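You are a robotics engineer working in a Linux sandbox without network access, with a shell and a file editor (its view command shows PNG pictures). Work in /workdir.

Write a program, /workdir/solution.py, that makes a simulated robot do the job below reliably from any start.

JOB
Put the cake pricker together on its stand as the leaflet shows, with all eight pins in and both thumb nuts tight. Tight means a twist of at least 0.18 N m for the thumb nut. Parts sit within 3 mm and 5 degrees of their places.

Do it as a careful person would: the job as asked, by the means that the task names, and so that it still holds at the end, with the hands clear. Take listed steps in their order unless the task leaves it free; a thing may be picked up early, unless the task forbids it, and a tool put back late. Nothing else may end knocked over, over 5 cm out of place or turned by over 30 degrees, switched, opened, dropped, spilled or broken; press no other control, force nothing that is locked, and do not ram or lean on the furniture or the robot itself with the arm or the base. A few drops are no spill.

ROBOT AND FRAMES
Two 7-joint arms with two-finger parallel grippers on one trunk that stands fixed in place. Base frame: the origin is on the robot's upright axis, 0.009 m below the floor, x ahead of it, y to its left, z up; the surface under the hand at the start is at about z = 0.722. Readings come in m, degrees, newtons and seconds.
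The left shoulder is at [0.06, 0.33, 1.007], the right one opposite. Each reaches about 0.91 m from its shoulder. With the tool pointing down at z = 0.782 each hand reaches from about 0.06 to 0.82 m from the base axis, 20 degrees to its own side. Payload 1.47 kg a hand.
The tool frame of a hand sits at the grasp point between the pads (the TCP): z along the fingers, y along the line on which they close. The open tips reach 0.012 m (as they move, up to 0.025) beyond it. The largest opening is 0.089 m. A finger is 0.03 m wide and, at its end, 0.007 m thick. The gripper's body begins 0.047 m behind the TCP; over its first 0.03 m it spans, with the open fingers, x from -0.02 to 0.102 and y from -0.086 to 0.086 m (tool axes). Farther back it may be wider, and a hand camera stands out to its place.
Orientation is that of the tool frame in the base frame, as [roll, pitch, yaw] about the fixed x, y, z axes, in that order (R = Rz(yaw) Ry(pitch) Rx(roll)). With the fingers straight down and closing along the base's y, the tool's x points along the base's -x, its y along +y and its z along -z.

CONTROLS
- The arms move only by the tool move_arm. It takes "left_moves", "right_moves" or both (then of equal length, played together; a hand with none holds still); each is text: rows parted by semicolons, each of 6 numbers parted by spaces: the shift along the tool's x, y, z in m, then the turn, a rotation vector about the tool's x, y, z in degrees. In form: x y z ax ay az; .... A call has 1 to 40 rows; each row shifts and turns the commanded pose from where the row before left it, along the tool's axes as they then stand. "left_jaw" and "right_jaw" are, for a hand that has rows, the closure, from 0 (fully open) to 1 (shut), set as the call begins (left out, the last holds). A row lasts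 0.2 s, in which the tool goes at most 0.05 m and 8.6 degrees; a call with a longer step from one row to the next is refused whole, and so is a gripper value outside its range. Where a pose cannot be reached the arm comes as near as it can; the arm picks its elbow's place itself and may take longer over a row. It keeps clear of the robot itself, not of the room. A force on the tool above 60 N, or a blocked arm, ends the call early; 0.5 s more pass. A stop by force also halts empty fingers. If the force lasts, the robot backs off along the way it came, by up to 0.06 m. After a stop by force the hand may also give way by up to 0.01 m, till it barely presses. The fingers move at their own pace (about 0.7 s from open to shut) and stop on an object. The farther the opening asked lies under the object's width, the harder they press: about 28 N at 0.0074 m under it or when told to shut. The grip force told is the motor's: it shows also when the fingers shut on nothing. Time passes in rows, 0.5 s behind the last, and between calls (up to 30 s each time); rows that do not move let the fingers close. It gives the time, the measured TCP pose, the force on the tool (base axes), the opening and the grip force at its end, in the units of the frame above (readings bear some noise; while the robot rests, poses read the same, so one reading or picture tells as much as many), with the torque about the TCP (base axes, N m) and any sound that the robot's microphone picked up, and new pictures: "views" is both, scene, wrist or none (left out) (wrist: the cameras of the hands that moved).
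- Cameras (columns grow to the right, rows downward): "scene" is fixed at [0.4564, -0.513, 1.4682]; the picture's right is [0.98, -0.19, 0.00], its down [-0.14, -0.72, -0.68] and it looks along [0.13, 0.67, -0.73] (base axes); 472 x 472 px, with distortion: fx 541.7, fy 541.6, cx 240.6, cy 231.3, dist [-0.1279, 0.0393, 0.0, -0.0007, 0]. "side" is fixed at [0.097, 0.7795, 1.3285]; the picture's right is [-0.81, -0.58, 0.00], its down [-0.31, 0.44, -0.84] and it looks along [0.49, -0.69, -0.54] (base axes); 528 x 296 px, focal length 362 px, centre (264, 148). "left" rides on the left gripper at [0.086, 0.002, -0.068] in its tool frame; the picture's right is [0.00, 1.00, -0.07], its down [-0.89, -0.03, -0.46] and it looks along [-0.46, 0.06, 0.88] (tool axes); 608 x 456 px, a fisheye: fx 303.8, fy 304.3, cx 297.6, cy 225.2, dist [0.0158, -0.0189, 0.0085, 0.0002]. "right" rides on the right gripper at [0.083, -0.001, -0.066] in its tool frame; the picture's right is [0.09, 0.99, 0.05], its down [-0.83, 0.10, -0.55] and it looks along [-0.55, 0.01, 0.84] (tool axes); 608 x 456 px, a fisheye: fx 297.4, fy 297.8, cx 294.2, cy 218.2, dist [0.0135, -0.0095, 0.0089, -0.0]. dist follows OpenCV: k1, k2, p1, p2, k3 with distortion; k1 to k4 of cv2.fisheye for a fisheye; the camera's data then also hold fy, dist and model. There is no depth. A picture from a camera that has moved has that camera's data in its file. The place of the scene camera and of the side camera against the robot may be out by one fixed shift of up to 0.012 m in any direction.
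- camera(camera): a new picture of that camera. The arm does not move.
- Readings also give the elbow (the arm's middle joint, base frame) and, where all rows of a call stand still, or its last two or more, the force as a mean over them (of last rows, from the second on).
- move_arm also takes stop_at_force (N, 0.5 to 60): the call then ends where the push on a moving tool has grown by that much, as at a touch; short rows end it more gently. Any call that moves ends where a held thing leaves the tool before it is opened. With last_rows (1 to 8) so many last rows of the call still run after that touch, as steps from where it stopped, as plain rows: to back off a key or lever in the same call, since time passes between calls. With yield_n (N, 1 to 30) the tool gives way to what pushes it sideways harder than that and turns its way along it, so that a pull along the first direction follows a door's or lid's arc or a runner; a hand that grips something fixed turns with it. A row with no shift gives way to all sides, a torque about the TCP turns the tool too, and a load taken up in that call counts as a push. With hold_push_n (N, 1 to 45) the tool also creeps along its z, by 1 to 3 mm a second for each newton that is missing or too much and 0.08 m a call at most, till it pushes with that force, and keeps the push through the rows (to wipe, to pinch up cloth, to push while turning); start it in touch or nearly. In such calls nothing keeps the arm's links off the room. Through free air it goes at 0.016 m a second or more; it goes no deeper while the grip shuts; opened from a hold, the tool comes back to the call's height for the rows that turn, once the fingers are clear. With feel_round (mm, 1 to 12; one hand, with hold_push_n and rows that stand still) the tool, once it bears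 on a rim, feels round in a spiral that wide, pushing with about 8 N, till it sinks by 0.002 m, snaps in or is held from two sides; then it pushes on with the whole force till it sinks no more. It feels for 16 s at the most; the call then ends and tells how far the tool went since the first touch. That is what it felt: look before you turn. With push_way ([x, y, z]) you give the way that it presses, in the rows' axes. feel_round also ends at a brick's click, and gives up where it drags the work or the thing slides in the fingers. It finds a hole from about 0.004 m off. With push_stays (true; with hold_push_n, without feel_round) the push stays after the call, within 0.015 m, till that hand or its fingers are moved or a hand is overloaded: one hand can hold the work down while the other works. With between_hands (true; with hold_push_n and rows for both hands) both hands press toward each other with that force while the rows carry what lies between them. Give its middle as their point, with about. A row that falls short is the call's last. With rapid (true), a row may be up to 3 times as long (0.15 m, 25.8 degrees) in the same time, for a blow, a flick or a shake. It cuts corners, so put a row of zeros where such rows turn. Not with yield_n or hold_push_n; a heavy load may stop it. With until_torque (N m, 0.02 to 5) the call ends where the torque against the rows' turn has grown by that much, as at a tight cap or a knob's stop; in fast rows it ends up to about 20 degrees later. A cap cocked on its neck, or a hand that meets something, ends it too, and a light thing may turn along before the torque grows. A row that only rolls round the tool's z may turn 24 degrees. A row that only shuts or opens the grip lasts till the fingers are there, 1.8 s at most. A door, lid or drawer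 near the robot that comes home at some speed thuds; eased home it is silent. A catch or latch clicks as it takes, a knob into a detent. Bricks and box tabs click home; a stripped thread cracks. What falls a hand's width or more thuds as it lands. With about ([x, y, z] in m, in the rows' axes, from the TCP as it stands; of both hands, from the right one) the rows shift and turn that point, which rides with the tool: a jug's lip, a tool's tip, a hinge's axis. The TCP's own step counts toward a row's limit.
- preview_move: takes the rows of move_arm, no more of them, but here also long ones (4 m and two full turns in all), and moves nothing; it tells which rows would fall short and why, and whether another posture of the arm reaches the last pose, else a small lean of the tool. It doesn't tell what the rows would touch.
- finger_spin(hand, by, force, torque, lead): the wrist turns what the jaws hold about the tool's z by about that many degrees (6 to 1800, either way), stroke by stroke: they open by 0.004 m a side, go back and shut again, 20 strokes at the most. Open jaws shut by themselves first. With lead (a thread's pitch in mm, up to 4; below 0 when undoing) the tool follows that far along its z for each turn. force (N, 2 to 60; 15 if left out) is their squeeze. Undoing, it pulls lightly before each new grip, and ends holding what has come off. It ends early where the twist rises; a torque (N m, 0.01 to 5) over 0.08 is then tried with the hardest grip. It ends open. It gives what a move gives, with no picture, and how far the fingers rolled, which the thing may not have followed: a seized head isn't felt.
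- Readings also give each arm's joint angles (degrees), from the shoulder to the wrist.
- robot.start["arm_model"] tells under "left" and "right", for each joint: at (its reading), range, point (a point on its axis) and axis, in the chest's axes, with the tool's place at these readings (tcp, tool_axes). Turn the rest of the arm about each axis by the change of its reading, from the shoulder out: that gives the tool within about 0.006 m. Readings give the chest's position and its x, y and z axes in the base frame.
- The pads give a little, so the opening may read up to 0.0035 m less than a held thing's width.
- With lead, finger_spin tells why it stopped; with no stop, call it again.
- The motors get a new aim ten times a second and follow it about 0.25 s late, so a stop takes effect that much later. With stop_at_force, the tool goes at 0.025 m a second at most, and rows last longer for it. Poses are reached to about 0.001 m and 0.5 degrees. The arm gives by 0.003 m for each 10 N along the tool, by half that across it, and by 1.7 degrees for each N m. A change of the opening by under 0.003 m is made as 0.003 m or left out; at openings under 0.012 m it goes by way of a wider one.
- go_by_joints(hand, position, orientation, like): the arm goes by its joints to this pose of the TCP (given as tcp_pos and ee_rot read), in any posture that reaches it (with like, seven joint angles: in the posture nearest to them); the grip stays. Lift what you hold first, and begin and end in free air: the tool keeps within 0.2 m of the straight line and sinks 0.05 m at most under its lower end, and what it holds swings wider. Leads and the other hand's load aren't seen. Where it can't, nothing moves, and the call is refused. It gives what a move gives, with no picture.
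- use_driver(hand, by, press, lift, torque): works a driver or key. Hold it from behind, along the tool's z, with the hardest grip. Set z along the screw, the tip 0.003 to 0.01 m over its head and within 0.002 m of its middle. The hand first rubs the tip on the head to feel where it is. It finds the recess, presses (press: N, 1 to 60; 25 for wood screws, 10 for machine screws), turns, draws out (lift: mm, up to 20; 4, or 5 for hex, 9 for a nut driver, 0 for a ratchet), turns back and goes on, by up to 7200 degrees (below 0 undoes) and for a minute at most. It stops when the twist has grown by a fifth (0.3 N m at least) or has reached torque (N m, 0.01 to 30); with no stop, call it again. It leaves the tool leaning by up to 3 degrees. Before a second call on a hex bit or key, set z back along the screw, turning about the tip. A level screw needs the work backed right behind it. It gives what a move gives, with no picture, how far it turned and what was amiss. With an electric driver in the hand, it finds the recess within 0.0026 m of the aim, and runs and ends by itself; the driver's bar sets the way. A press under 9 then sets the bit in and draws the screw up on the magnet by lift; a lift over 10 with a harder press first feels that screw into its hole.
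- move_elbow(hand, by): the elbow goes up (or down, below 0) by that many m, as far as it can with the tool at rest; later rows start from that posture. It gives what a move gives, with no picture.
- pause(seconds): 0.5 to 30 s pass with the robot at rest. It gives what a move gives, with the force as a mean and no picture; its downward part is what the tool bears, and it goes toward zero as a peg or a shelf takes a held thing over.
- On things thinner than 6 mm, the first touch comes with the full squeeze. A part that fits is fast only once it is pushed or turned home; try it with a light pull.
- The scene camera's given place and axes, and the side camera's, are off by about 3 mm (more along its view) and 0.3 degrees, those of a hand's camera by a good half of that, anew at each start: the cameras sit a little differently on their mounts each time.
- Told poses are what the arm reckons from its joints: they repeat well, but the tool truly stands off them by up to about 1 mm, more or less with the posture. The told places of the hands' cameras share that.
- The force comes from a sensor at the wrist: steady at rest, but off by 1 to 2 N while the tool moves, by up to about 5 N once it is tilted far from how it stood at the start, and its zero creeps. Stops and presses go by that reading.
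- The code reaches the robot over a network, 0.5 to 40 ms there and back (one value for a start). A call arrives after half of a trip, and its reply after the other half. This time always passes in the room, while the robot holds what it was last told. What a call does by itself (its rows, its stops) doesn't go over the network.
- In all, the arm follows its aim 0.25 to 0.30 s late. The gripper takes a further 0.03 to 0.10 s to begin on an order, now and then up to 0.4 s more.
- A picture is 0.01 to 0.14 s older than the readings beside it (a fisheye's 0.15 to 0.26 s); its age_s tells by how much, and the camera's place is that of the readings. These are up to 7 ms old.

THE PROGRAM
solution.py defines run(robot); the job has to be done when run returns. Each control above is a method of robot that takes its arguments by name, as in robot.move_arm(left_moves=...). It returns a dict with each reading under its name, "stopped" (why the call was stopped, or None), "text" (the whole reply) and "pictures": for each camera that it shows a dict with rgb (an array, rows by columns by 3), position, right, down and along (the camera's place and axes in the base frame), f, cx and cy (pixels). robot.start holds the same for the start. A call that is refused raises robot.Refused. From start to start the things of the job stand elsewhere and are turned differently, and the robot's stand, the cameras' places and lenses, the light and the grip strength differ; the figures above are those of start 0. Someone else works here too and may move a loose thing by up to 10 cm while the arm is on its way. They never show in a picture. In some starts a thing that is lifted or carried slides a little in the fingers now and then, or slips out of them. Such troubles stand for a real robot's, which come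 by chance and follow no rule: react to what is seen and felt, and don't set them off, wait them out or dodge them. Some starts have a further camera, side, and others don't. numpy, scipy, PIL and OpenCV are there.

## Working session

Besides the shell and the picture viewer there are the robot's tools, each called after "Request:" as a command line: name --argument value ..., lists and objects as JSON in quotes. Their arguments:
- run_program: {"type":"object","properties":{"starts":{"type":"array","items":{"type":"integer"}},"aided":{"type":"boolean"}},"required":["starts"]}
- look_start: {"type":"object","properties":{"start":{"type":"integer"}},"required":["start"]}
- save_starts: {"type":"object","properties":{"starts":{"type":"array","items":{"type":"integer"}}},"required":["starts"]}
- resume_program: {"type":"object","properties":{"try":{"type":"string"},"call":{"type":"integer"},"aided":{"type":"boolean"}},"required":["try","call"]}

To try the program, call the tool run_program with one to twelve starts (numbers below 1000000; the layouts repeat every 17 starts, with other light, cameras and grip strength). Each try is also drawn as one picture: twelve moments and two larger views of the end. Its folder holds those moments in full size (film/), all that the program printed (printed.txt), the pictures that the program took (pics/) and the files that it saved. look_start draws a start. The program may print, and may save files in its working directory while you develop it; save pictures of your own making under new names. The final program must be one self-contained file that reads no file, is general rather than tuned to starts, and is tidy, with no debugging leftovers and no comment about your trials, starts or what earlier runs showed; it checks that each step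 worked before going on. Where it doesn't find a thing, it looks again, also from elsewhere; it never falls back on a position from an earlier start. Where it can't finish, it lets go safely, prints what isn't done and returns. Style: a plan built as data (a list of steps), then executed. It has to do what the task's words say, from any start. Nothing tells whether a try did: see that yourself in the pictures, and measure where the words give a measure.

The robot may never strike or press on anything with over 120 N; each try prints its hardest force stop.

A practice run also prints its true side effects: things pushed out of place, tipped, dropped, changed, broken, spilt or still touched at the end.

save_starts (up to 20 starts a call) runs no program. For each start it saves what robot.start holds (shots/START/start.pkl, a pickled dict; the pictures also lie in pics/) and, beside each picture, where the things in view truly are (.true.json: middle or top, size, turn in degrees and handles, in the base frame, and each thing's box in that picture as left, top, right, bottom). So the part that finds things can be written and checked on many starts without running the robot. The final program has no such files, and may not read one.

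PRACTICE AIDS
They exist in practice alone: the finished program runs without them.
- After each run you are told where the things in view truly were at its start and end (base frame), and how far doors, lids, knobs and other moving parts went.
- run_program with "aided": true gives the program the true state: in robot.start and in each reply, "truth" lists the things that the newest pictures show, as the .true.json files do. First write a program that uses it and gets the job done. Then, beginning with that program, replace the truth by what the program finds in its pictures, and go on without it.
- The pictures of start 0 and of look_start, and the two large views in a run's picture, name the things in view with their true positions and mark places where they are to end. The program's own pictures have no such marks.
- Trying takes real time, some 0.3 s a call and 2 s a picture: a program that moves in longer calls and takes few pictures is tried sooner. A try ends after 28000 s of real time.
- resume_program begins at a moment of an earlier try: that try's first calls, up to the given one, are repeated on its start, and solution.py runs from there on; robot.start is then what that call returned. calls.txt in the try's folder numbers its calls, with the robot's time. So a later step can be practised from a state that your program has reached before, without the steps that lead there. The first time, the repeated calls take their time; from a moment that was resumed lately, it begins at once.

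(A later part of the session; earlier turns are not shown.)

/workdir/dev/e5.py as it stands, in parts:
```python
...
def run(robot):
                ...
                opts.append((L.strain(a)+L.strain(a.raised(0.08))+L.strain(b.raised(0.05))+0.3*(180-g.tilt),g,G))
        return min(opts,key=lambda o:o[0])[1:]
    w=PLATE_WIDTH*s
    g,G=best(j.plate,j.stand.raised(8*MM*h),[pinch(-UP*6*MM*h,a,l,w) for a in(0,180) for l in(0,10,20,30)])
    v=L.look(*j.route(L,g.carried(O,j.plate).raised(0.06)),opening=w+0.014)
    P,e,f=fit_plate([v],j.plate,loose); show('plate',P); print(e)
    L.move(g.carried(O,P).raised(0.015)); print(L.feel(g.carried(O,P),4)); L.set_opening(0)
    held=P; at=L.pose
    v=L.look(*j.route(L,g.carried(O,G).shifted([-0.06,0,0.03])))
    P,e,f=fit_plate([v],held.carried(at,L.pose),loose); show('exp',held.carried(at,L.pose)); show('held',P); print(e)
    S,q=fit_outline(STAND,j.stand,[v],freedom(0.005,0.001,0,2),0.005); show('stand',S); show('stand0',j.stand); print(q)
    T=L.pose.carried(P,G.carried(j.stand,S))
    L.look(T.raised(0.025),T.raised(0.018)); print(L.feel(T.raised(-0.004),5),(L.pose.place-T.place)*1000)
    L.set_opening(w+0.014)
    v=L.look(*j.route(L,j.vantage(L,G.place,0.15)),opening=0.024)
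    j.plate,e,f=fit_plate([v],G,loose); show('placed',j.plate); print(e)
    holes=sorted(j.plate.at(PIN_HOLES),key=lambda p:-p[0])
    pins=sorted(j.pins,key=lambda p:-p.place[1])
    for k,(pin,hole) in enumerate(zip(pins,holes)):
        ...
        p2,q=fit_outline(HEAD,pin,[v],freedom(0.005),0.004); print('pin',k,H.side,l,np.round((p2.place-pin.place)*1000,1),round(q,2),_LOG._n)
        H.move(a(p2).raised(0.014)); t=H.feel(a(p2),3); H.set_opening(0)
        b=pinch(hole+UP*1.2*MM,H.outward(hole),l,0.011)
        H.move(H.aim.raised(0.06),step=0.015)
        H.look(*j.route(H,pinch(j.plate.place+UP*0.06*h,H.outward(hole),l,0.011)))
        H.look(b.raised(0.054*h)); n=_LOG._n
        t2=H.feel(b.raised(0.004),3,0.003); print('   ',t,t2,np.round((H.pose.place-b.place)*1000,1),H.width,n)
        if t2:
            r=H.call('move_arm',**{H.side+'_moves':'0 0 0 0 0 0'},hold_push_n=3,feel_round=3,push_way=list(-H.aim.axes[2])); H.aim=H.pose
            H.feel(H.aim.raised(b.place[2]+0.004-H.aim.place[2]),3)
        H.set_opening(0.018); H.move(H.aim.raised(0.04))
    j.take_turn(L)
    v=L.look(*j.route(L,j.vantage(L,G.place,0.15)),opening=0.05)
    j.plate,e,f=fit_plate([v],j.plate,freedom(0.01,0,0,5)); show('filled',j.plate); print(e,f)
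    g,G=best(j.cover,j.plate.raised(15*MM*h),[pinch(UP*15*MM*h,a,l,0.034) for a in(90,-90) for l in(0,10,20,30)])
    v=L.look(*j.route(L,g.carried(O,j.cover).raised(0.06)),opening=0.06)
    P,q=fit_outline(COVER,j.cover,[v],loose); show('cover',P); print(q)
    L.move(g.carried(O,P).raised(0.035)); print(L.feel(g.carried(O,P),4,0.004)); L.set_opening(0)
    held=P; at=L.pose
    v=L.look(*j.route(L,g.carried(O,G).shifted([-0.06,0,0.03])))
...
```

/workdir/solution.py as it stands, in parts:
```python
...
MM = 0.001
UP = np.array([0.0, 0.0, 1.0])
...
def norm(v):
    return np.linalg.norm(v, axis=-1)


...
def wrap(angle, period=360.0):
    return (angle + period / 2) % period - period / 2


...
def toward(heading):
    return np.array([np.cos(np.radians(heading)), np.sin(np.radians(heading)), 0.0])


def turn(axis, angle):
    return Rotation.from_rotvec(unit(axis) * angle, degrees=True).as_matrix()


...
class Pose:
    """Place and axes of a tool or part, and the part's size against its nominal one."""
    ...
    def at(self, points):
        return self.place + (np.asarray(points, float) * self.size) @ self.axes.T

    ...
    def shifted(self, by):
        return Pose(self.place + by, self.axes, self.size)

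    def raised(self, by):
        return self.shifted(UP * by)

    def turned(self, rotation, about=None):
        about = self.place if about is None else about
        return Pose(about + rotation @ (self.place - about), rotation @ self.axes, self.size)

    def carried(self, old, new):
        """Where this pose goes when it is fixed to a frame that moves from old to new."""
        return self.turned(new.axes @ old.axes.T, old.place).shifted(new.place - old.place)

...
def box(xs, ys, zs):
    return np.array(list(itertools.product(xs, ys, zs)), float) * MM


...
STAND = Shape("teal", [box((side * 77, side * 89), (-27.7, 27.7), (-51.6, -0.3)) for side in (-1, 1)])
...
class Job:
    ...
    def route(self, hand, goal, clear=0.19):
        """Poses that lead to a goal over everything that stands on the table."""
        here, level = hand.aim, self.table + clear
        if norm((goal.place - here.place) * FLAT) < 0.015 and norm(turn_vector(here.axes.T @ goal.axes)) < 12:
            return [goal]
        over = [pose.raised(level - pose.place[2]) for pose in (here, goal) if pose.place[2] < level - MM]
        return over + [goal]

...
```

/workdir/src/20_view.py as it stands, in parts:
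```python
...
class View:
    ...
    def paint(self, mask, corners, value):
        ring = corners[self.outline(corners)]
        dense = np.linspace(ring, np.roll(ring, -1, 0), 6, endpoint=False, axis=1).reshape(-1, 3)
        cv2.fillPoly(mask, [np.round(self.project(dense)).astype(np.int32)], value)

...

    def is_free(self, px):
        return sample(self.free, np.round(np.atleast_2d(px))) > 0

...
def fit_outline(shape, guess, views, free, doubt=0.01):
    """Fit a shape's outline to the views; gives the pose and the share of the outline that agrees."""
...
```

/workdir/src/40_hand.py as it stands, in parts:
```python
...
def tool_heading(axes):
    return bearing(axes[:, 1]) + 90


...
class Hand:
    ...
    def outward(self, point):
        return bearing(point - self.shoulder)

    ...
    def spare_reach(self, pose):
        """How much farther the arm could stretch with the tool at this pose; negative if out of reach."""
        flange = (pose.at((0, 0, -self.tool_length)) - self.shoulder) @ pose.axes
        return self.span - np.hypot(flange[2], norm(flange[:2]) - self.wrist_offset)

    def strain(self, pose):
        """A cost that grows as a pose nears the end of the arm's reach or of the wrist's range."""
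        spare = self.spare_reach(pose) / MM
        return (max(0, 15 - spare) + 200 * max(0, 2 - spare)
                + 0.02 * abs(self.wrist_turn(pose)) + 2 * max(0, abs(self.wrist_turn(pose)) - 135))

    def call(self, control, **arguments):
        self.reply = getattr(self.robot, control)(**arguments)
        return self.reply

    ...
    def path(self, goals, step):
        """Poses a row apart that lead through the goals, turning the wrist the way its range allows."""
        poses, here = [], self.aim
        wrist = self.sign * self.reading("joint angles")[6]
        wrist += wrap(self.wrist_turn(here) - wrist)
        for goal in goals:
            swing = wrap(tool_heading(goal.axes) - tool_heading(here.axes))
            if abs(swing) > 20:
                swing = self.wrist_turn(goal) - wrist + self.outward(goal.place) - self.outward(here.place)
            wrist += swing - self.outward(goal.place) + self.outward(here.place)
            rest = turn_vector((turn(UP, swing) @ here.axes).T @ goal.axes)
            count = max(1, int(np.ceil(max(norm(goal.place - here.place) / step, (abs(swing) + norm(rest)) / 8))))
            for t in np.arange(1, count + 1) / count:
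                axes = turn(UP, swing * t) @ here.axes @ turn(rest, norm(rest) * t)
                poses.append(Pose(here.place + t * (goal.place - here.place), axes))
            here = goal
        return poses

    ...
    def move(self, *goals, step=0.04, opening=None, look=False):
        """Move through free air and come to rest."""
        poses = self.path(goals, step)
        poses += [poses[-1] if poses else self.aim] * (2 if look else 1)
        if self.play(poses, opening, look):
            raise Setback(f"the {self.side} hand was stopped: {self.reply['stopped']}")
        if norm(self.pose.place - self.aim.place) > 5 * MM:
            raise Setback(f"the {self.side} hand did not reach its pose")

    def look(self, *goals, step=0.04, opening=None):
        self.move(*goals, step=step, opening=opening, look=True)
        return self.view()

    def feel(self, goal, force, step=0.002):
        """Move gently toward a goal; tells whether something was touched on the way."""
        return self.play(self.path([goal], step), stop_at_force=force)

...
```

View /workdir/pics/a.png

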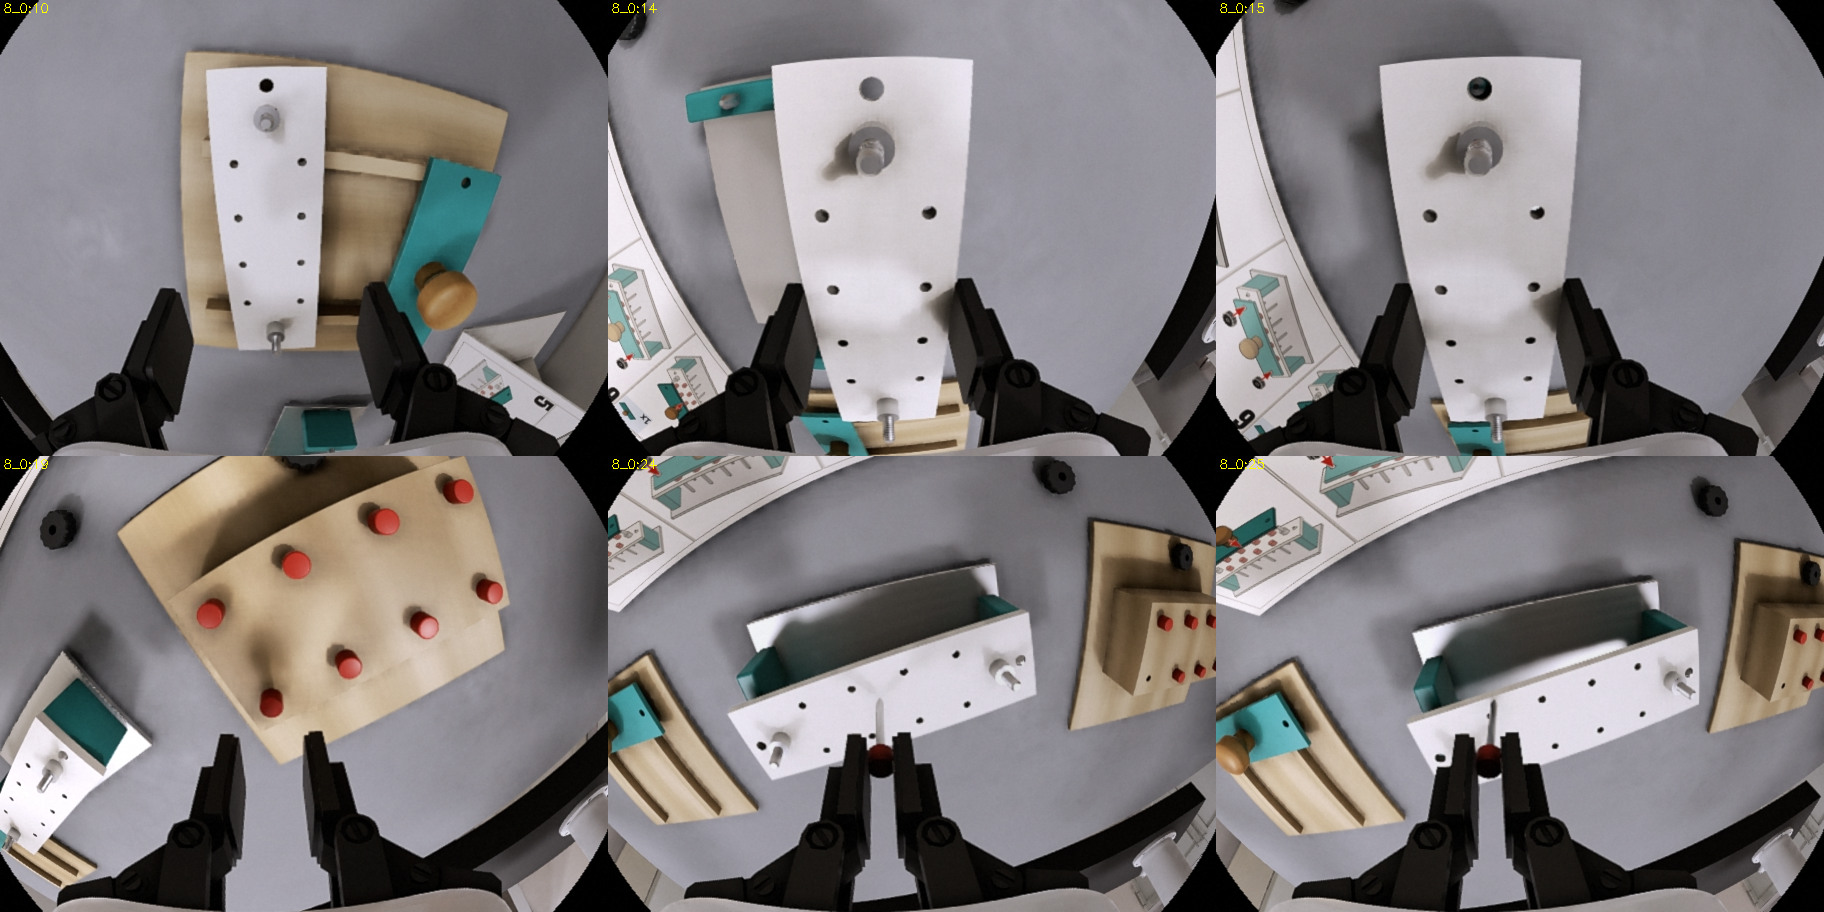

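```bash
cd /workdir; python3 - <<'E'
f='/workdir/src/40_hand.py'; s=open(f).read()
s=s.replace('''    def strain(self, pose):''','''    def within_reach(self, pose):
        """The pose, drawn toward the shoulder at its height if it is too far out."""
        for _ in range(5):
            pose = pose.shifted(toward(self.outward(pose.place)) * min(0, self.spare_reach(pose) - 0.5 * MM))
        return pose

    def strain(self, pose):''')
s=s.replace("poses.append(Pose(here.place + t * (goal.place - here.place), axes))","poses.append(self.within_reach(Pose(here.place + t * (goal.place - here.place), axes)))")
s=s.replace('''        if norm(self.pose.place - self.aim.place) > 5 * MM:''','''        if norm(self.pose.place - self.aim.place) > 5 * MM:''')
open(f,'w').write(s)
f='/workdir/src/20_view.py'; s=open(f).read()
s=s.replace('''    def is_free(self, px):''','''    def hide(self, corners):
        """Leave out what lies behind a solid, such as a part in the hand."""
        self.paint(self.free, corners, 0)

    def is_free(self, px):''')
open(f,'w').write(s)
f='/workdir/dev/e5.py'; s=open(f).read()
s=s.replace('''    v=L.look(*j.route(L,g.carried(O,G).shifted([-0.06,0,0.03])))
    P,e,f''','''    X=G.turned(turn(UP,-90*np.sign(wrap(tool_heading(g.carried(O,G).axes)))))
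    v=L.look(*j.route(L,g.carried(O,X).shifted([-0.04,0,0.06])))
    P,e,f''')
s=s.replace("    S,q=fit_outline(STAND","    v.hide(P.at(box((-94,94),(-30,30),(-8,0))))\n    S,q=fit_outline(STAND")
s=s.replace('''        if t2:
            r=H.call('move_arm',**{H.side+'_moves':'0 0 0 0 0 0'},hold_push_n=3,feel_round=3,push_way=list(-H.aim.axes[2])); H.aim=H.pose
            H.feel(H.aim.raised(b.place[2]+0.004-H.aim.place[2]),3)
''','''        for d in (2,-2,4,-4):
            if t2 and H.pose.place[2]-b.place[2]>0.02:
                c=b.shifted(d*MM*toward(H.outward(hole))); H.move(H.aim.raised(0.003),c.raised(0.052*h)); t2=H.feel(c.raised(0.004),3,0.003); print('   peck',d,t2,np.round((H.pose.place-b.place)*1000,1))
''')
open(f,'w').write(s)
E
cat src/*.py dev/e5.py dev/shim.py > solution.py
```

```text
(no output)
```

Request:
run_program --starts '[0]' --aided true

```text
start 0: the program crashed; ended at 82 s after 29 calls; force stops 0; side effects: none; picture: runs/009_start0/film.png
truly, at the start (base frame, m): pricker stand middle [0.663, 0.136, 0.756], turned -92.0 degrees; pin plate middle [0.57, 0.444, 0.759], turned -79.0 degrees; pricker pin middle [0.657, -0.078, 0.759], turned -112.0 degrees; pricker pin middle [0.651, -0.117, 0.759], turned -154.0 degrees; pricker pin middle [0.646, -0.156, 0.759], turned 66.0 degrees; pricker pin middle [0.64, -0.196, 0.759], turned -154.0 degrees; pricker pin middle [0.608, -0.071, 0.759], turned -34.0 degrees; pricker pin middle [0.603, -0.11, 0.759], turned -162.0 degrees; pricker pin middle [0.597, -0.149, 0.759], turned 38.0 degrees; pricker pin middle [0.591, -0.189, 0.759], turned -157.0 degrees; pricker cover middle [0.679, 0.432, 0.765], turned 92.0 degrees; thumb nut middle [0.766, -0.02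, 0.729], turned 30.0 degrees; thumb nut middle [0.697, -0.158, 0.737], turned 77.0 degrees; plate board middle [0.616, 0.437, 0.733], turned -86.0 degrees; pin board middle [0.619, -0.133, 0.75], turned -98.0 degrees
truly, at the end (base frame, m): pricker stand middle [0.663, 0.136, 0.756], turned -92.0 degrees; pin plate middle [0.663, 0.136, 0.793], turned 88.0 degrees; pricker pin middle [0.657, -0.078, 0.759], turned -112.0 degrees; pricker pin middle [0.652, -0.117, 0.759], turned -154.0 degrees; pricker pin middle [0.646, -0.156, 0.759], turned 66.0 degrees; pricker pin middle [0.64, -0.196, 0.759], turned -154.0 degrees; pricker pin middle [0.682, 0.18, 0.767], turned -17.0 degrees; pricker pin middle [0.603, -0.11, 0.759], turned -162.0 degrees; pricker pin middle [0.597, -0.149, 0.759], turned 38.0 degrees; pricker pin middle [0.591, -0.189, 0.759], turned -157.0 degrees; pricker cover middle [0.679, 0.432, 0.765], turned 92.0 degrees; thumb nut middle [0.766, -0.02, 0.729], turned 30.0 degrees; thumb nut middle [0.697, -0.158, 0.737], turned 77.0 degrees; pin board middle [0.619, -0.133, 0.75], turned -98.0 degrees; pricker leaflet middle [0.893, 0.149, 0.842], turned -84.0 degrees
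plate [569.4 443.5 751.9] yaw 101.38 tilt 0.05 call 10
{0, 1, 2, 3, 4, 5, 6, 7}
False
exp [622.9 136.8 845.8] yaw -1.72 tilt 0.19 call 14
held [622.8 136.9 845.1] yaw -1.52 tilt 0.25 call 14
{0, 1, 2, 3, 4, 5, 6, 7}
stand [662.7 136.2 778.5] yaw 87.85 tilt 0.00 call 14
stand0 [663.1 136.2 778.4] yaw 88.11 tilt 0.00 call 14
0.5380116959064327
False [ 0.60943542  0.16328706 -1.01976702]
placed [663.4 136.3 786.8] yaw -91.86 tilt 3.83 call 18
{0, 1, 2, 3, 4, 5, 6, 7}
pin 0 left 0 [-0.7  0.9  0. ] 1.0 19
    False False [0.7 0.2 5.3] 0.0108 25
Traceback (most recent call last):
  File "solution.py", line 924, in run
    _run(_LOG)
    ~~~~^^^^^^
  File "solution.py", line 854, in run
    v=H.look(*j.route(H,a(pin).raised(0.03).shifted(-0.01*toward(H.outward(pin.place)))),opening=0.024)
  File "solution.py", line 719, in look
    self.move(*goals, step=step, opening=opening, look=True)
    ~~~~~~~~~^^^^^^^^^^^^^^^^^^^^^^^^^^^^^^^^^^^^^^^^^^^^^^^
  File "solution.py", line 716, in move
    raise Setback(f"the {self.side} hand did not reach its pose")
<run_path>.Setback: the left hand did not reach its pose
```

```bash
cd /workdir && ls && wc -l src/*.py dev/*.py && cat src/00_head.py src/10_parts.py
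```

```text
dev
pics
runs
shots
solution.py
src
start0
summ.py
  104 src/00_head.py
   25 src/10_parts.py
  307 src/20_view.py
  148 src/30_find.py
  151 src/40_hand.py
   82 src/50_job.py
   31 dev/ba.py
   34 dev/base.py
   43 dev/cam.py
   12 dev/chk.py
   16 dev/crop.py
   25 dev/e1.py
   33 dev/e2.py
   20 dev/e3.py
    2 dev/e4.py
   64 dev/e5.py
   26 dev/fing.py
   38 dev/fing2.py
   42 dev/lib.py
   12 dev/mont.py
   43 dev/shim.py
   39 dev/t1.py
   14 dev/t2.py
 1311 total
"""Assemble the cake pricker on its stand: plate, eight pins, cover and two thumb nuts.

The parts are found with the hand cameras by fitting their known proportions to the pictures.
The job is a list of steps (see make_plan); each step is checked before the next begins.
"""
import itertools
from collections import namedtuple
from functools import cached_property

import cv2
import numpy as np
from scipy import ndimage
from scipy.optimize import linear_sum_assignment
from scipy.spatial.transform import Rotation

MM = 0.001
UP = np.array([0.0, 0.0, 1.0])
FLAT = np.array([1.0, 1.0, 0.0])


class Setback(Exception):
    """A step did not go as expected; it may be tried again after a new look."""


# ---------------------------------------------------------------- geometry

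def norm(v):
    return np.linalg.norm(v, axis=-1)


def unit(v):
    v = np.asarray(v, float)
    return v / (norm(v)[..., None] + 1e-12)


def wrap(angle, period=360.0):
    return (angle + period / 2) % period - period / 2


def bearing(v):
    return np.degrees(np.arctan2(v[1], v[0]))


def toward(heading):
    return np.array([np.cos(np.radians(heading)), np.sin(np.radians(heading)), 0.0])


def turn(axis, angle):
    return Rotation.from_rotvec(unit(axis) * angle, degrees=True).as_matrix()


def turn_vector(matrix):
    return Rotation.from_matrix(matrix).as_rotvec(degrees=True)


def angle_between(a, b):
    return np.degrees(np.arccos(np.clip((unit(a) * unit(b)).sum(-1), -1, 1)))


class Pose:
    """Place and axes of a tool or part, and the part's size against its nominal one."""

    def __init__(self, place, axes=None, size=(1.0, 1.0, 1.0)):
        self.place = np.array(place, float)
        self.axes = np.eye(3) if axes is None else np.array(axes, float)
        self.size = np.array(size, float)

    def at(self, points):
        return self.place + (np.asarray(points, float) * self.size) @ self.axes.T

    def local(self, points):
        return (np.asarray(points, float) - self.place) @ self.axes / self.size

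    def shifted(self, by):
        return Pose(self.place + by, self.axes, self.size)

    def raised(self, by):
        return self.shifted(UP * by)

    def turned(self, rotation, about=None):
        about = self.place if about is None else about
        return Pose(about + rotation @ (self.place - about), rotation @ self.axes, self.size)

    def carried(self, old, new):
        """Where this pose goes when it is fixed to a frame that moves from old to new."""
        return self.turned(new.axes @ old.axes.T, old.place).shifted(new.place - old.place)

    @property
    def heading(self):
        return bearing(self.axes[:, 0])

    @property
    def tilt(self):
        return angle_between(self.axes[:, 2], UP)


def box(xs, ys, zs):
    return np.array(list(itertools.product(xs, ys, zs)), float) * MM


def cylinder(radius, zs):
    return np.array([radius * toward(a) + z * UP for z in zs for a in range(0, 360, 15)]) * MM


# ---------------------------------------------------------------- the parts' proportions
# Figures are nominal millimetres; the true width and height scales are measured in each run.

Shape = namedtuple("Shape", "colour solids")

STAND_TOP = 58 * MM
STAND = Shape("teal", [box((side * 77, side * 89), (-27.7, 27.7), (-51.6, -0.3)) for side in (-1, 1)])

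PLATE_THICKNESS = 8 * MM
PLATE_WIDTH = 56 * MM
PIN_HOLES = box((-45, -15, 15, 45), (-17, 17), (0,))
DOWEL_HOLES = box((-83, 83), (0,), (0,))
STUDS = box((-68, 68), (0,), (0,))

HEAD_RADIUS = 5.5 * MM
HEAD_HEIGHT = 10 * MM
HEAD = Shape("red", [cylinder(5.4, (-4.75, 4.75))])

COVER = Shape("teal", [box((-78, 78), (-28, 28), (-5, 0))])

NUT_RADIUS = 13 * MM
NUT_HEIGHT = 15 * MM
NUT = Shape("dark", [cylinder(12.6, (-11.3, -0.3))])
```

```bash
cd /workdir && cat src/20_view.py
```

```text
# ---------------------------------------------------------------- pictures

def tip_reach(width):
    """How far the finger tips stand beyond the TCP at this opening."""
    return np.interp(width / MM, (0, 11, 27, 40, 55, 70, 80, 89),
                     (25.0, 25.4, 25.3, 24.3, 22.3, 18.9, 15.8, 12.5)) * MM


def sample(image, px):
    """Values of an image at fractional pixels (an array whose last axis is column, row)."""
    if image.ndim == 3:
        return np.stack([sample(image[..., i], px) for i in range(image.shape[2])], -1)
    return ndimage.map_coordinates(image, [px[..., 1], px[..., 0]], order=1, mode="nearest")


def disc(diameter):
    side = int(diameter) | 1
    return cv2.getStructuringElement(cv2.MORPH_ELLIPSE, (side, side))


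class View:
    """One fisheye picture of a hand camera, with the hand's pose and opening at that moment."""

    def __init__(self, picture, tool, width):
        self.rgb = np.asarray(picture["rgb"], np.float32)
        self.picture, self.tool, self.width = picture, tool, width
        self.place = np.array(picture["position"], float)
        left, _, right = np.linalg.svd(np.array([picture[k] for k in ("right", "down", "along")], float).T)
        self.axes = left @ right
        self.focal = np.array([picture["f"], picture.get("fy", picture["f"])], float)
        self.centre = np.array([picture["cx"], picture["cy"]], float)
        self.lens = np.append(np.array(picture["dist"], float)[3::-1], 1.0)

    def corrected(self, mount, gains):
        """The same view with the camera's mount error and colour cast taken out."""
        view = View(self.picture, self.tool, self.width)
        view.place = view.place + self.tool.axes @ mount
        view.rgb = np.minimum(view.rgb * gains, 255 * gains.min())
        return view

    def project(self, points):
        q = (np.asarray(points, float) - self.place) @ self.axes
        across = norm(q[..., :2]) + 1e-12
        angle = np.arctan2(across, q[..., 2])
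        spread = angle * np.polyval(self.lens, np.minimum(angle, 1.4) ** 2) / across
        return q[..., :2] * spread[..., None] * self.focal + self.centre

    def rays(self, px):
        m = (np.asarray(px, float) - self.centre) / self.focal
        angle = bent = norm(m) + 1e-12
        for _ in range(6):
            angle = bent / np.polyval(self.lens, angle ** 2)
        local = np.concatenate([m * (np.sin(angle) / bent)[..., None], np.cos(angle)[..., None]], -1)
        return local @ self.axes.T

    def on_plane(self, px, point, normal=UP):
        rays = self.rays(px)
        return self.place + rays * (((point - self.place) @ normal) / (rays @ normal))[..., None]

    def pixel_size(self, point):
        return norm(point - self.place) / self.focal[0]

    def outline(self, corners):
        """Indices of the corners of a convex solid that make up its silhouette."""
        q = (corners - self.place) @ self.axes
        flat = (q[:, :2] / np.maximum(q[:, 2:], 0.1 * norm(q)[:, None]) * 1000).astype(np.float32)
        return cv2.convexHull(flat, returnPoints=False).ravel()

    def paint(self, mask, corners, value):
        ring = corners[self.outline(corners)]
        dense = np.linspace(ring, np.roll(ring, -1, 0), 6, endpoint=False, axis=1).reshape(-1, 3)
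        cv2.fillPoly(mask, [np.round(self.project(dense)).astype(np.int32)], value)

    @cached_property
    def free(self):
        """Mask of the pixels that show the room, not the gripper or the lens's dark rim."""
        mask = np.zeros(self.rgb.shape[:2], np.uint8)
        cv2.circle(mask, tuple(int(c) for c in self.centre), int(self.focal[0] * 0.99), 1, -1)
        mask[[0, 1, -2, -1]] = 0
        mask[:, [0, 1, -2, -1]] = 0
        gap, tip = self.width / 2 / MM - 0.8, tip_reach(self.width) / MM
        for side in (-1, 1):
            for outer, back, front in ((8.5, 14, 0.5), (15, 45, 11), (65, 60, 33)):
                part = box((-15, 16), (side * gap, side * (gap + outer)), (tip - back, tip - front))
                self.paint(mask, self.tool.at(part), 0)
        self.paint(mask, self.tool.at(box((-20, 24), (-70, 70), (-70, -42))), 0)
        return mask

    def hide(self, corners):
        """Leave out what lies behind a solid, such as a part in the hand."""
        self.paint(self.free, corners, 0)

    def is_free(self, px):
        return sample(self.free, np.round(np.atleast_2d(px))) > 0

    def sees(self, points):
        return self.is_free(self.project(points))

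    @cached_property
    def smooth(self):
        return cv2.GaussianBlur(self.rgb, (0, 0), 0.7)

    @cached_property
    def grey(self):
        return self.smooth.mean(2)

    # The colour maps are positive where a pixel has that colour.
    @cached_property
    def red(self):
        r, g, b = cv2.split(self.smooth)
        return np.minimum((r - 2 * g + b) / (r + g + b + 30) - 0.2, (r - b) / (r + b + 20) - 0.1)

    @cached_property
    def teal(self):
        r, g, b = cv2.split(self.smooth)
        return np.minimum((g - r) / (g + r + 15) - 0.18, (b - r) / (b + r + 15) - 0.05)

    @cached_property
    def dark(self):
        value = 1.5 * self.smooth.max(2) - 0.5 * self.smooth.min(2)
        level = np.median(self.grey[self.free > 0])
        around = cv2.morphologyEx(self.smooth.max(2), cv2.MORPH_CLOSE, np.ones((111, 111), np.uint8))
        return 0.4 * np.log((0.21 * (level + around) + 20) / (value + 20))

    def blobs(self, colour, least=12):
        """Centre pixels of the patches of one colour, and the angles that their radii subtend."""
        mask = ((getattr(self, colour) > 0) & (self.free > 0)).astype(np.uint8)
        mask = cv2.morphologyEx(mask, cv2.MORPH_OPEN, disc(3))
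        _, _, stats, centres = cv2.connectedComponentsWithStats(mask)
        keep = stats[1:, cv2.CC_STAT_AREA] >= least
        px, area = centres[1:][keep], stats[1:, cv2.CC_STAT_AREA][keep]
        area = area * np.sinc(norm((px - self.centre) / self.focal) / np.pi)
        return px, np.sqrt(area / np.pi) / self.focal[0]

    def spots(self, diameter):
        """Centre pixels of small round dark spots of about this diameter, and the colour round them."""
        ground = cv2.morphologyEx(self.grey, cv2.MORPH_CLOSE, disc(2 * diameter + 4))
        depth = (ground - self.grey) / (ground + 10) * self.free
        peak = cv2.dilate(depth, disc(diameter + 4))
        weight = np.clip((depth / (peak + 1e-6) - 0.3) / 0.3, 0, 1) * (peak > 0.2) * (depth > 0.08)
        labels, count = ndimage.label(weight > 0)
        index = np.arange(1, count + 1)
        area = ndimage.sum(weight, labels, index) / (np.pi / 4 * (diameter ** 2 + 4))
        index = index[(area > 0.2) & (area < 4)]
        if not len(index):
            return np.zeros((0, 2)), np.zeros((0, 3))
        px = np.array(ndimage.center_of_mass(weight, labels, index))[:, ::-1]
        ring = px[:, None] + np.array([toward(a)[:2] for a in range(0, 360, 30)]) * (diameter + 1.5)
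        darkest = np.percentile(sample(self.grey, ring), 20, axis=1)
        keep = sample(self.grey, px) < 0.85 * darkest
        return px[keep], np.median(sample(self.smooth, ring), axis=1)[keep]

    def sharpen_edges(self, px, normals, span=3.0):
        """Move edge pixels along their normals to where the colour is halfway between both sides."""
        steps = np.arange(-span, span + 0.01, 0.25)
        profile = sample(self.rgb, px[:, None] + normals[:, None] * steps[:, None])
        inner, outer = profile[:, :3].mean(1), profile[:, -3:].mean(1)
        contrast = norm(inner - outer)
        share = np.einsum("nsc,nc->ns", profile - outer[:, None], inner - outer) / (contrast[:, None] ** 2 + 1)
        shift = np.clip(2 * share - 0.5, 0, 1).sum(1) * 0.25 - span - 0.125
        return px + normals * np.where(contrast > 12, shift, 0)[:, None], contrast

    def find_edges(self, colour, px, normals, reach):
        """The pixel along each outward normal, within reach, at which the colour ends most clearly."""
        steps = np.arange(-reach - 2, reach + 2.01, 0.5)
        level = sample(getattr(self, colour), px[:, None] + normals[:, None] * steps[:, None])
        ends = (level[:, :-8] > 0) & (level[:, 8:] < 0.04)
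        fall = (level[:, 2:-6] - level[:, 6:-2]) * ends * (1 - 0.4 * np.abs(steps[4:-4]) / reach)
        edges = px + normals * steps[4:-4][fall.argmax(1)][:, None]
        found = (fall.max(1) > 0.04) & self.is_free(edges + 2 * normals)
        return self.sharpen_edges(edges, normals)[0], found


# ---------------------------------------------------------------- fitting parts to pictures

Sighting = namedtuple("Sighting", "view points px normals")


def freedom(xy=0.05, z=0.0, tilt=0.0, yaw=0.0, wide=0.0, tall=0.0):
    """How far a fit may move a pose: metres, degrees and shares of its size; zero holds it."""
    return np.array([xy, xy, z, tilt, tilt, yaw, wide, tall])


def nudged(pose, by):
    rotation = Rotation.from_rotvec(by[3:6], degrees=True).as_matrix()
    return Pose(pose.place + by[:3], rotation @ pose.axes, pose.size + by[[6, 6, 7]])


def misfit(pose, sightings):
    return np.concatenate([((s.view.project(pose.at(s.points)) - s.px) * s.normals).sum(1) for s in sightings])


def adjust(guess, sightings, free, slack=1.0, begin=None):
    """Robust least squares of a pose; slack is the misfit (pixels) from which a sighting counts less."""
    ways = np.diag(free)[free > 0]
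    x = np.zeros(len(ways)) if begin is None else begin
    for step in range(7):
        error = misfit(nudged(guess, x @ ways), sightings)
        slope = np.array([misfit(nudged(guess, x @ ways + 1e-4 * w), sightings) - error for w in ways]) / 1e-4
        weight = 2 / (1 + (error / (slack * max(1, 4 - step))) ** 2) ** 2 / max(1.0, slack) ** 2
        x = x - np.linalg.solve((slope * weight) @ slope.T + np.eye(len(x)), (slope * weight) @ error + x)
    return nudged(guess, x @ ways), x


def silhouette(view, shape, pose):
    """Points of a shape that lie on its outline in a view, with their pixels and outward normals."""
    parts = []
    for solid in shape.solids:
        ring = solid[view.outline(pose.at(solid))]
        ring = np.vstack([ring, ring[:1]])
        length = np.append(0, np.cumsum(norm(np.diff(view.project(pose.at(ring)), axis=0))))
        count = int(np.clip(length[-1] / 3, 24, 120))
        along = (np.arange(count) + 0.5) * length[-1] / count
        points, ahead = (np.stack([np.interp(along + d, length, c) for c in ring.T], -1) for d in (0, 0.05))
        px = view.project(pose.at(points))
        normals = unit((view.project(pose.at(ahead)) - px)[:, ::-1] * (1, -1))
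        outward = np.sign(((px - px.mean(0)) * normals).sum())
        parts.append((points, px, normals * outward))
    points, px, normals = (np.vstack(p) for p in zip(*parts))
    shown = view.is_free(px) & view.is_free(px + 2 * normals)
    return points[shown], px[shown], normals[shown]


def fit_outline(shape, guess, views, free, doubt=0.01):
    """Fit a shape's outline to the views; gives the pose and the share of the outline that agrees."""
    pose, x, agreed = guess, None, 0.0
    for share in (1, 1, 0.5, 0.25, 0.1):
        sightings, shown, reach = [], 0, 0
        for view in views:
            points, px, normals = silhouette(view, shape, pose)
            if len(points):
                reach = max(3.0, share * doubt / view.pixel_size(pose.place))
                edges, found = view.find_edges(shape.colour, px, normals, reach)
                sightings.append(Sighting(view, points[found], edges[found], normals[found]))
                shown += len(points)
        if sum(len(s.px) for s in sightings) < 8:
            return guess, 0.0
        pose, x = adjust(guess, sightings, free, reach / 2.5, x)
        agreed = (np.abs(misfit(pose, sightings)) < 1.5).sum() / shown
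    return pose, agreed


def point_sighting(view, points, px):
    normals = np.tile(np.eye(2), (len(px), 1))
    return Sighting(view, np.repeat(points, 2, 0), np.repeat(px, 2, 0), normals)


def pair_up(expected, seen, limit):
    """Indices of the expected and the seen points that are each other's nearest within a limit."""
    if not len(seen) or not len(expected):
        return np.zeros(0, int), np.zeros(0, int)
    distance = norm(expected[:, None] - seen[None])
    nearest = distance.argmin(1)
    mutual = distance.argmin(0)[nearest] == np.arange(len(expected))
    index = np.flatnonzero((distance.min(1) < limit) & mutual)
    return index, nearest[index]


def finger_edges(width):
    """Points on the edges that the open fingers show to their camera, with the edges' directions."""
    points, ways = [], []
    for side in (-1, 1):
        y = width / 2 / MM - 0.3
        for start, end, count in (((-13.4, y, -18.3), (-13.4, y, 4.7), 10), ((-8.4, y, 9.7), (11.6, y, 9.7), 8),
                                  ((16.6, y + 3, 8.8), (16.6, y + 5, 8.8), 4),
                                  ((16.6, y + 6.95, 5.8), (16.6, y + 6.95, -1.2), 5)):
            line = np.linspace(start, end, count) * (1, side, 1) * MM
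            points.append(line)
            ways.append(np.tile(side * unit(line[-1] - line[0]), (count, 1)))
    return np.vstack(points), np.vstack(ways)


def mount_error(views):
    """How far a hand camera truly sits from its told place (tool axes), judged by the open fingers."""
    grid = box(*[np.arange(-8, 8.1, 0.8)] * 3)
    score, lines = 0, []
    for view in views:
        points, ways = finger_edges(view.width)
        px = view.project(view.tool.at(points))
        normals = unit((view.project(view.tool.at(points + 0.1 * MM * ways)) - px)[:, ::-1] * (1, -1))
        trial = view.project(view.tool.at(points - grid[:, None]))
        level = np.log(view.smooth.max(2) + 15)
        rise = sample(level, trial + 1.5 * normals) - sample(level, trial - 1.5 * normals)
        score = score + np.clip(rise, -0.3, 0.9).mean(1)
        lines.append((view, points, normals))
    rough, errors = grid[score.argmax()], []
    for view, points, normals in lines:
        guess = Pose(view.tool.at(-rough), view.tool.axes)
        edges, contrast = view.sharpen_edges(view.project(guess.at(points)), normals, 4.0)
        clear = contrast > 40
        seen = Sighting(view, points[clear], edges[clear], normals[clear])
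        errors.append(-view.tool.local(adjust(guess, [seen], freedom(0.003, 0.003))[0].place))
    return np.median(errors, axis=0)


def colour_gains(views):
    """Gains that make the commonest colour of the views, the table's, grey."""
    pixels = np.vstack([view.smooth[view.free > 0][::7] for view in views])
    pixels = pixels[(pixels.min(1) > 30) & (pixels.max(1) < 250)]
    tint = pixels / pixels.mean(1, keepdims=True)
    common = np.median(tint, axis=0)
    for radius in (0.12, 0.08, 0.06):
        near = norm(tint - common) < radius
        common = tint[near].mean(0) if near.any() else common
    return (1 / common).astype(np.float32)
```

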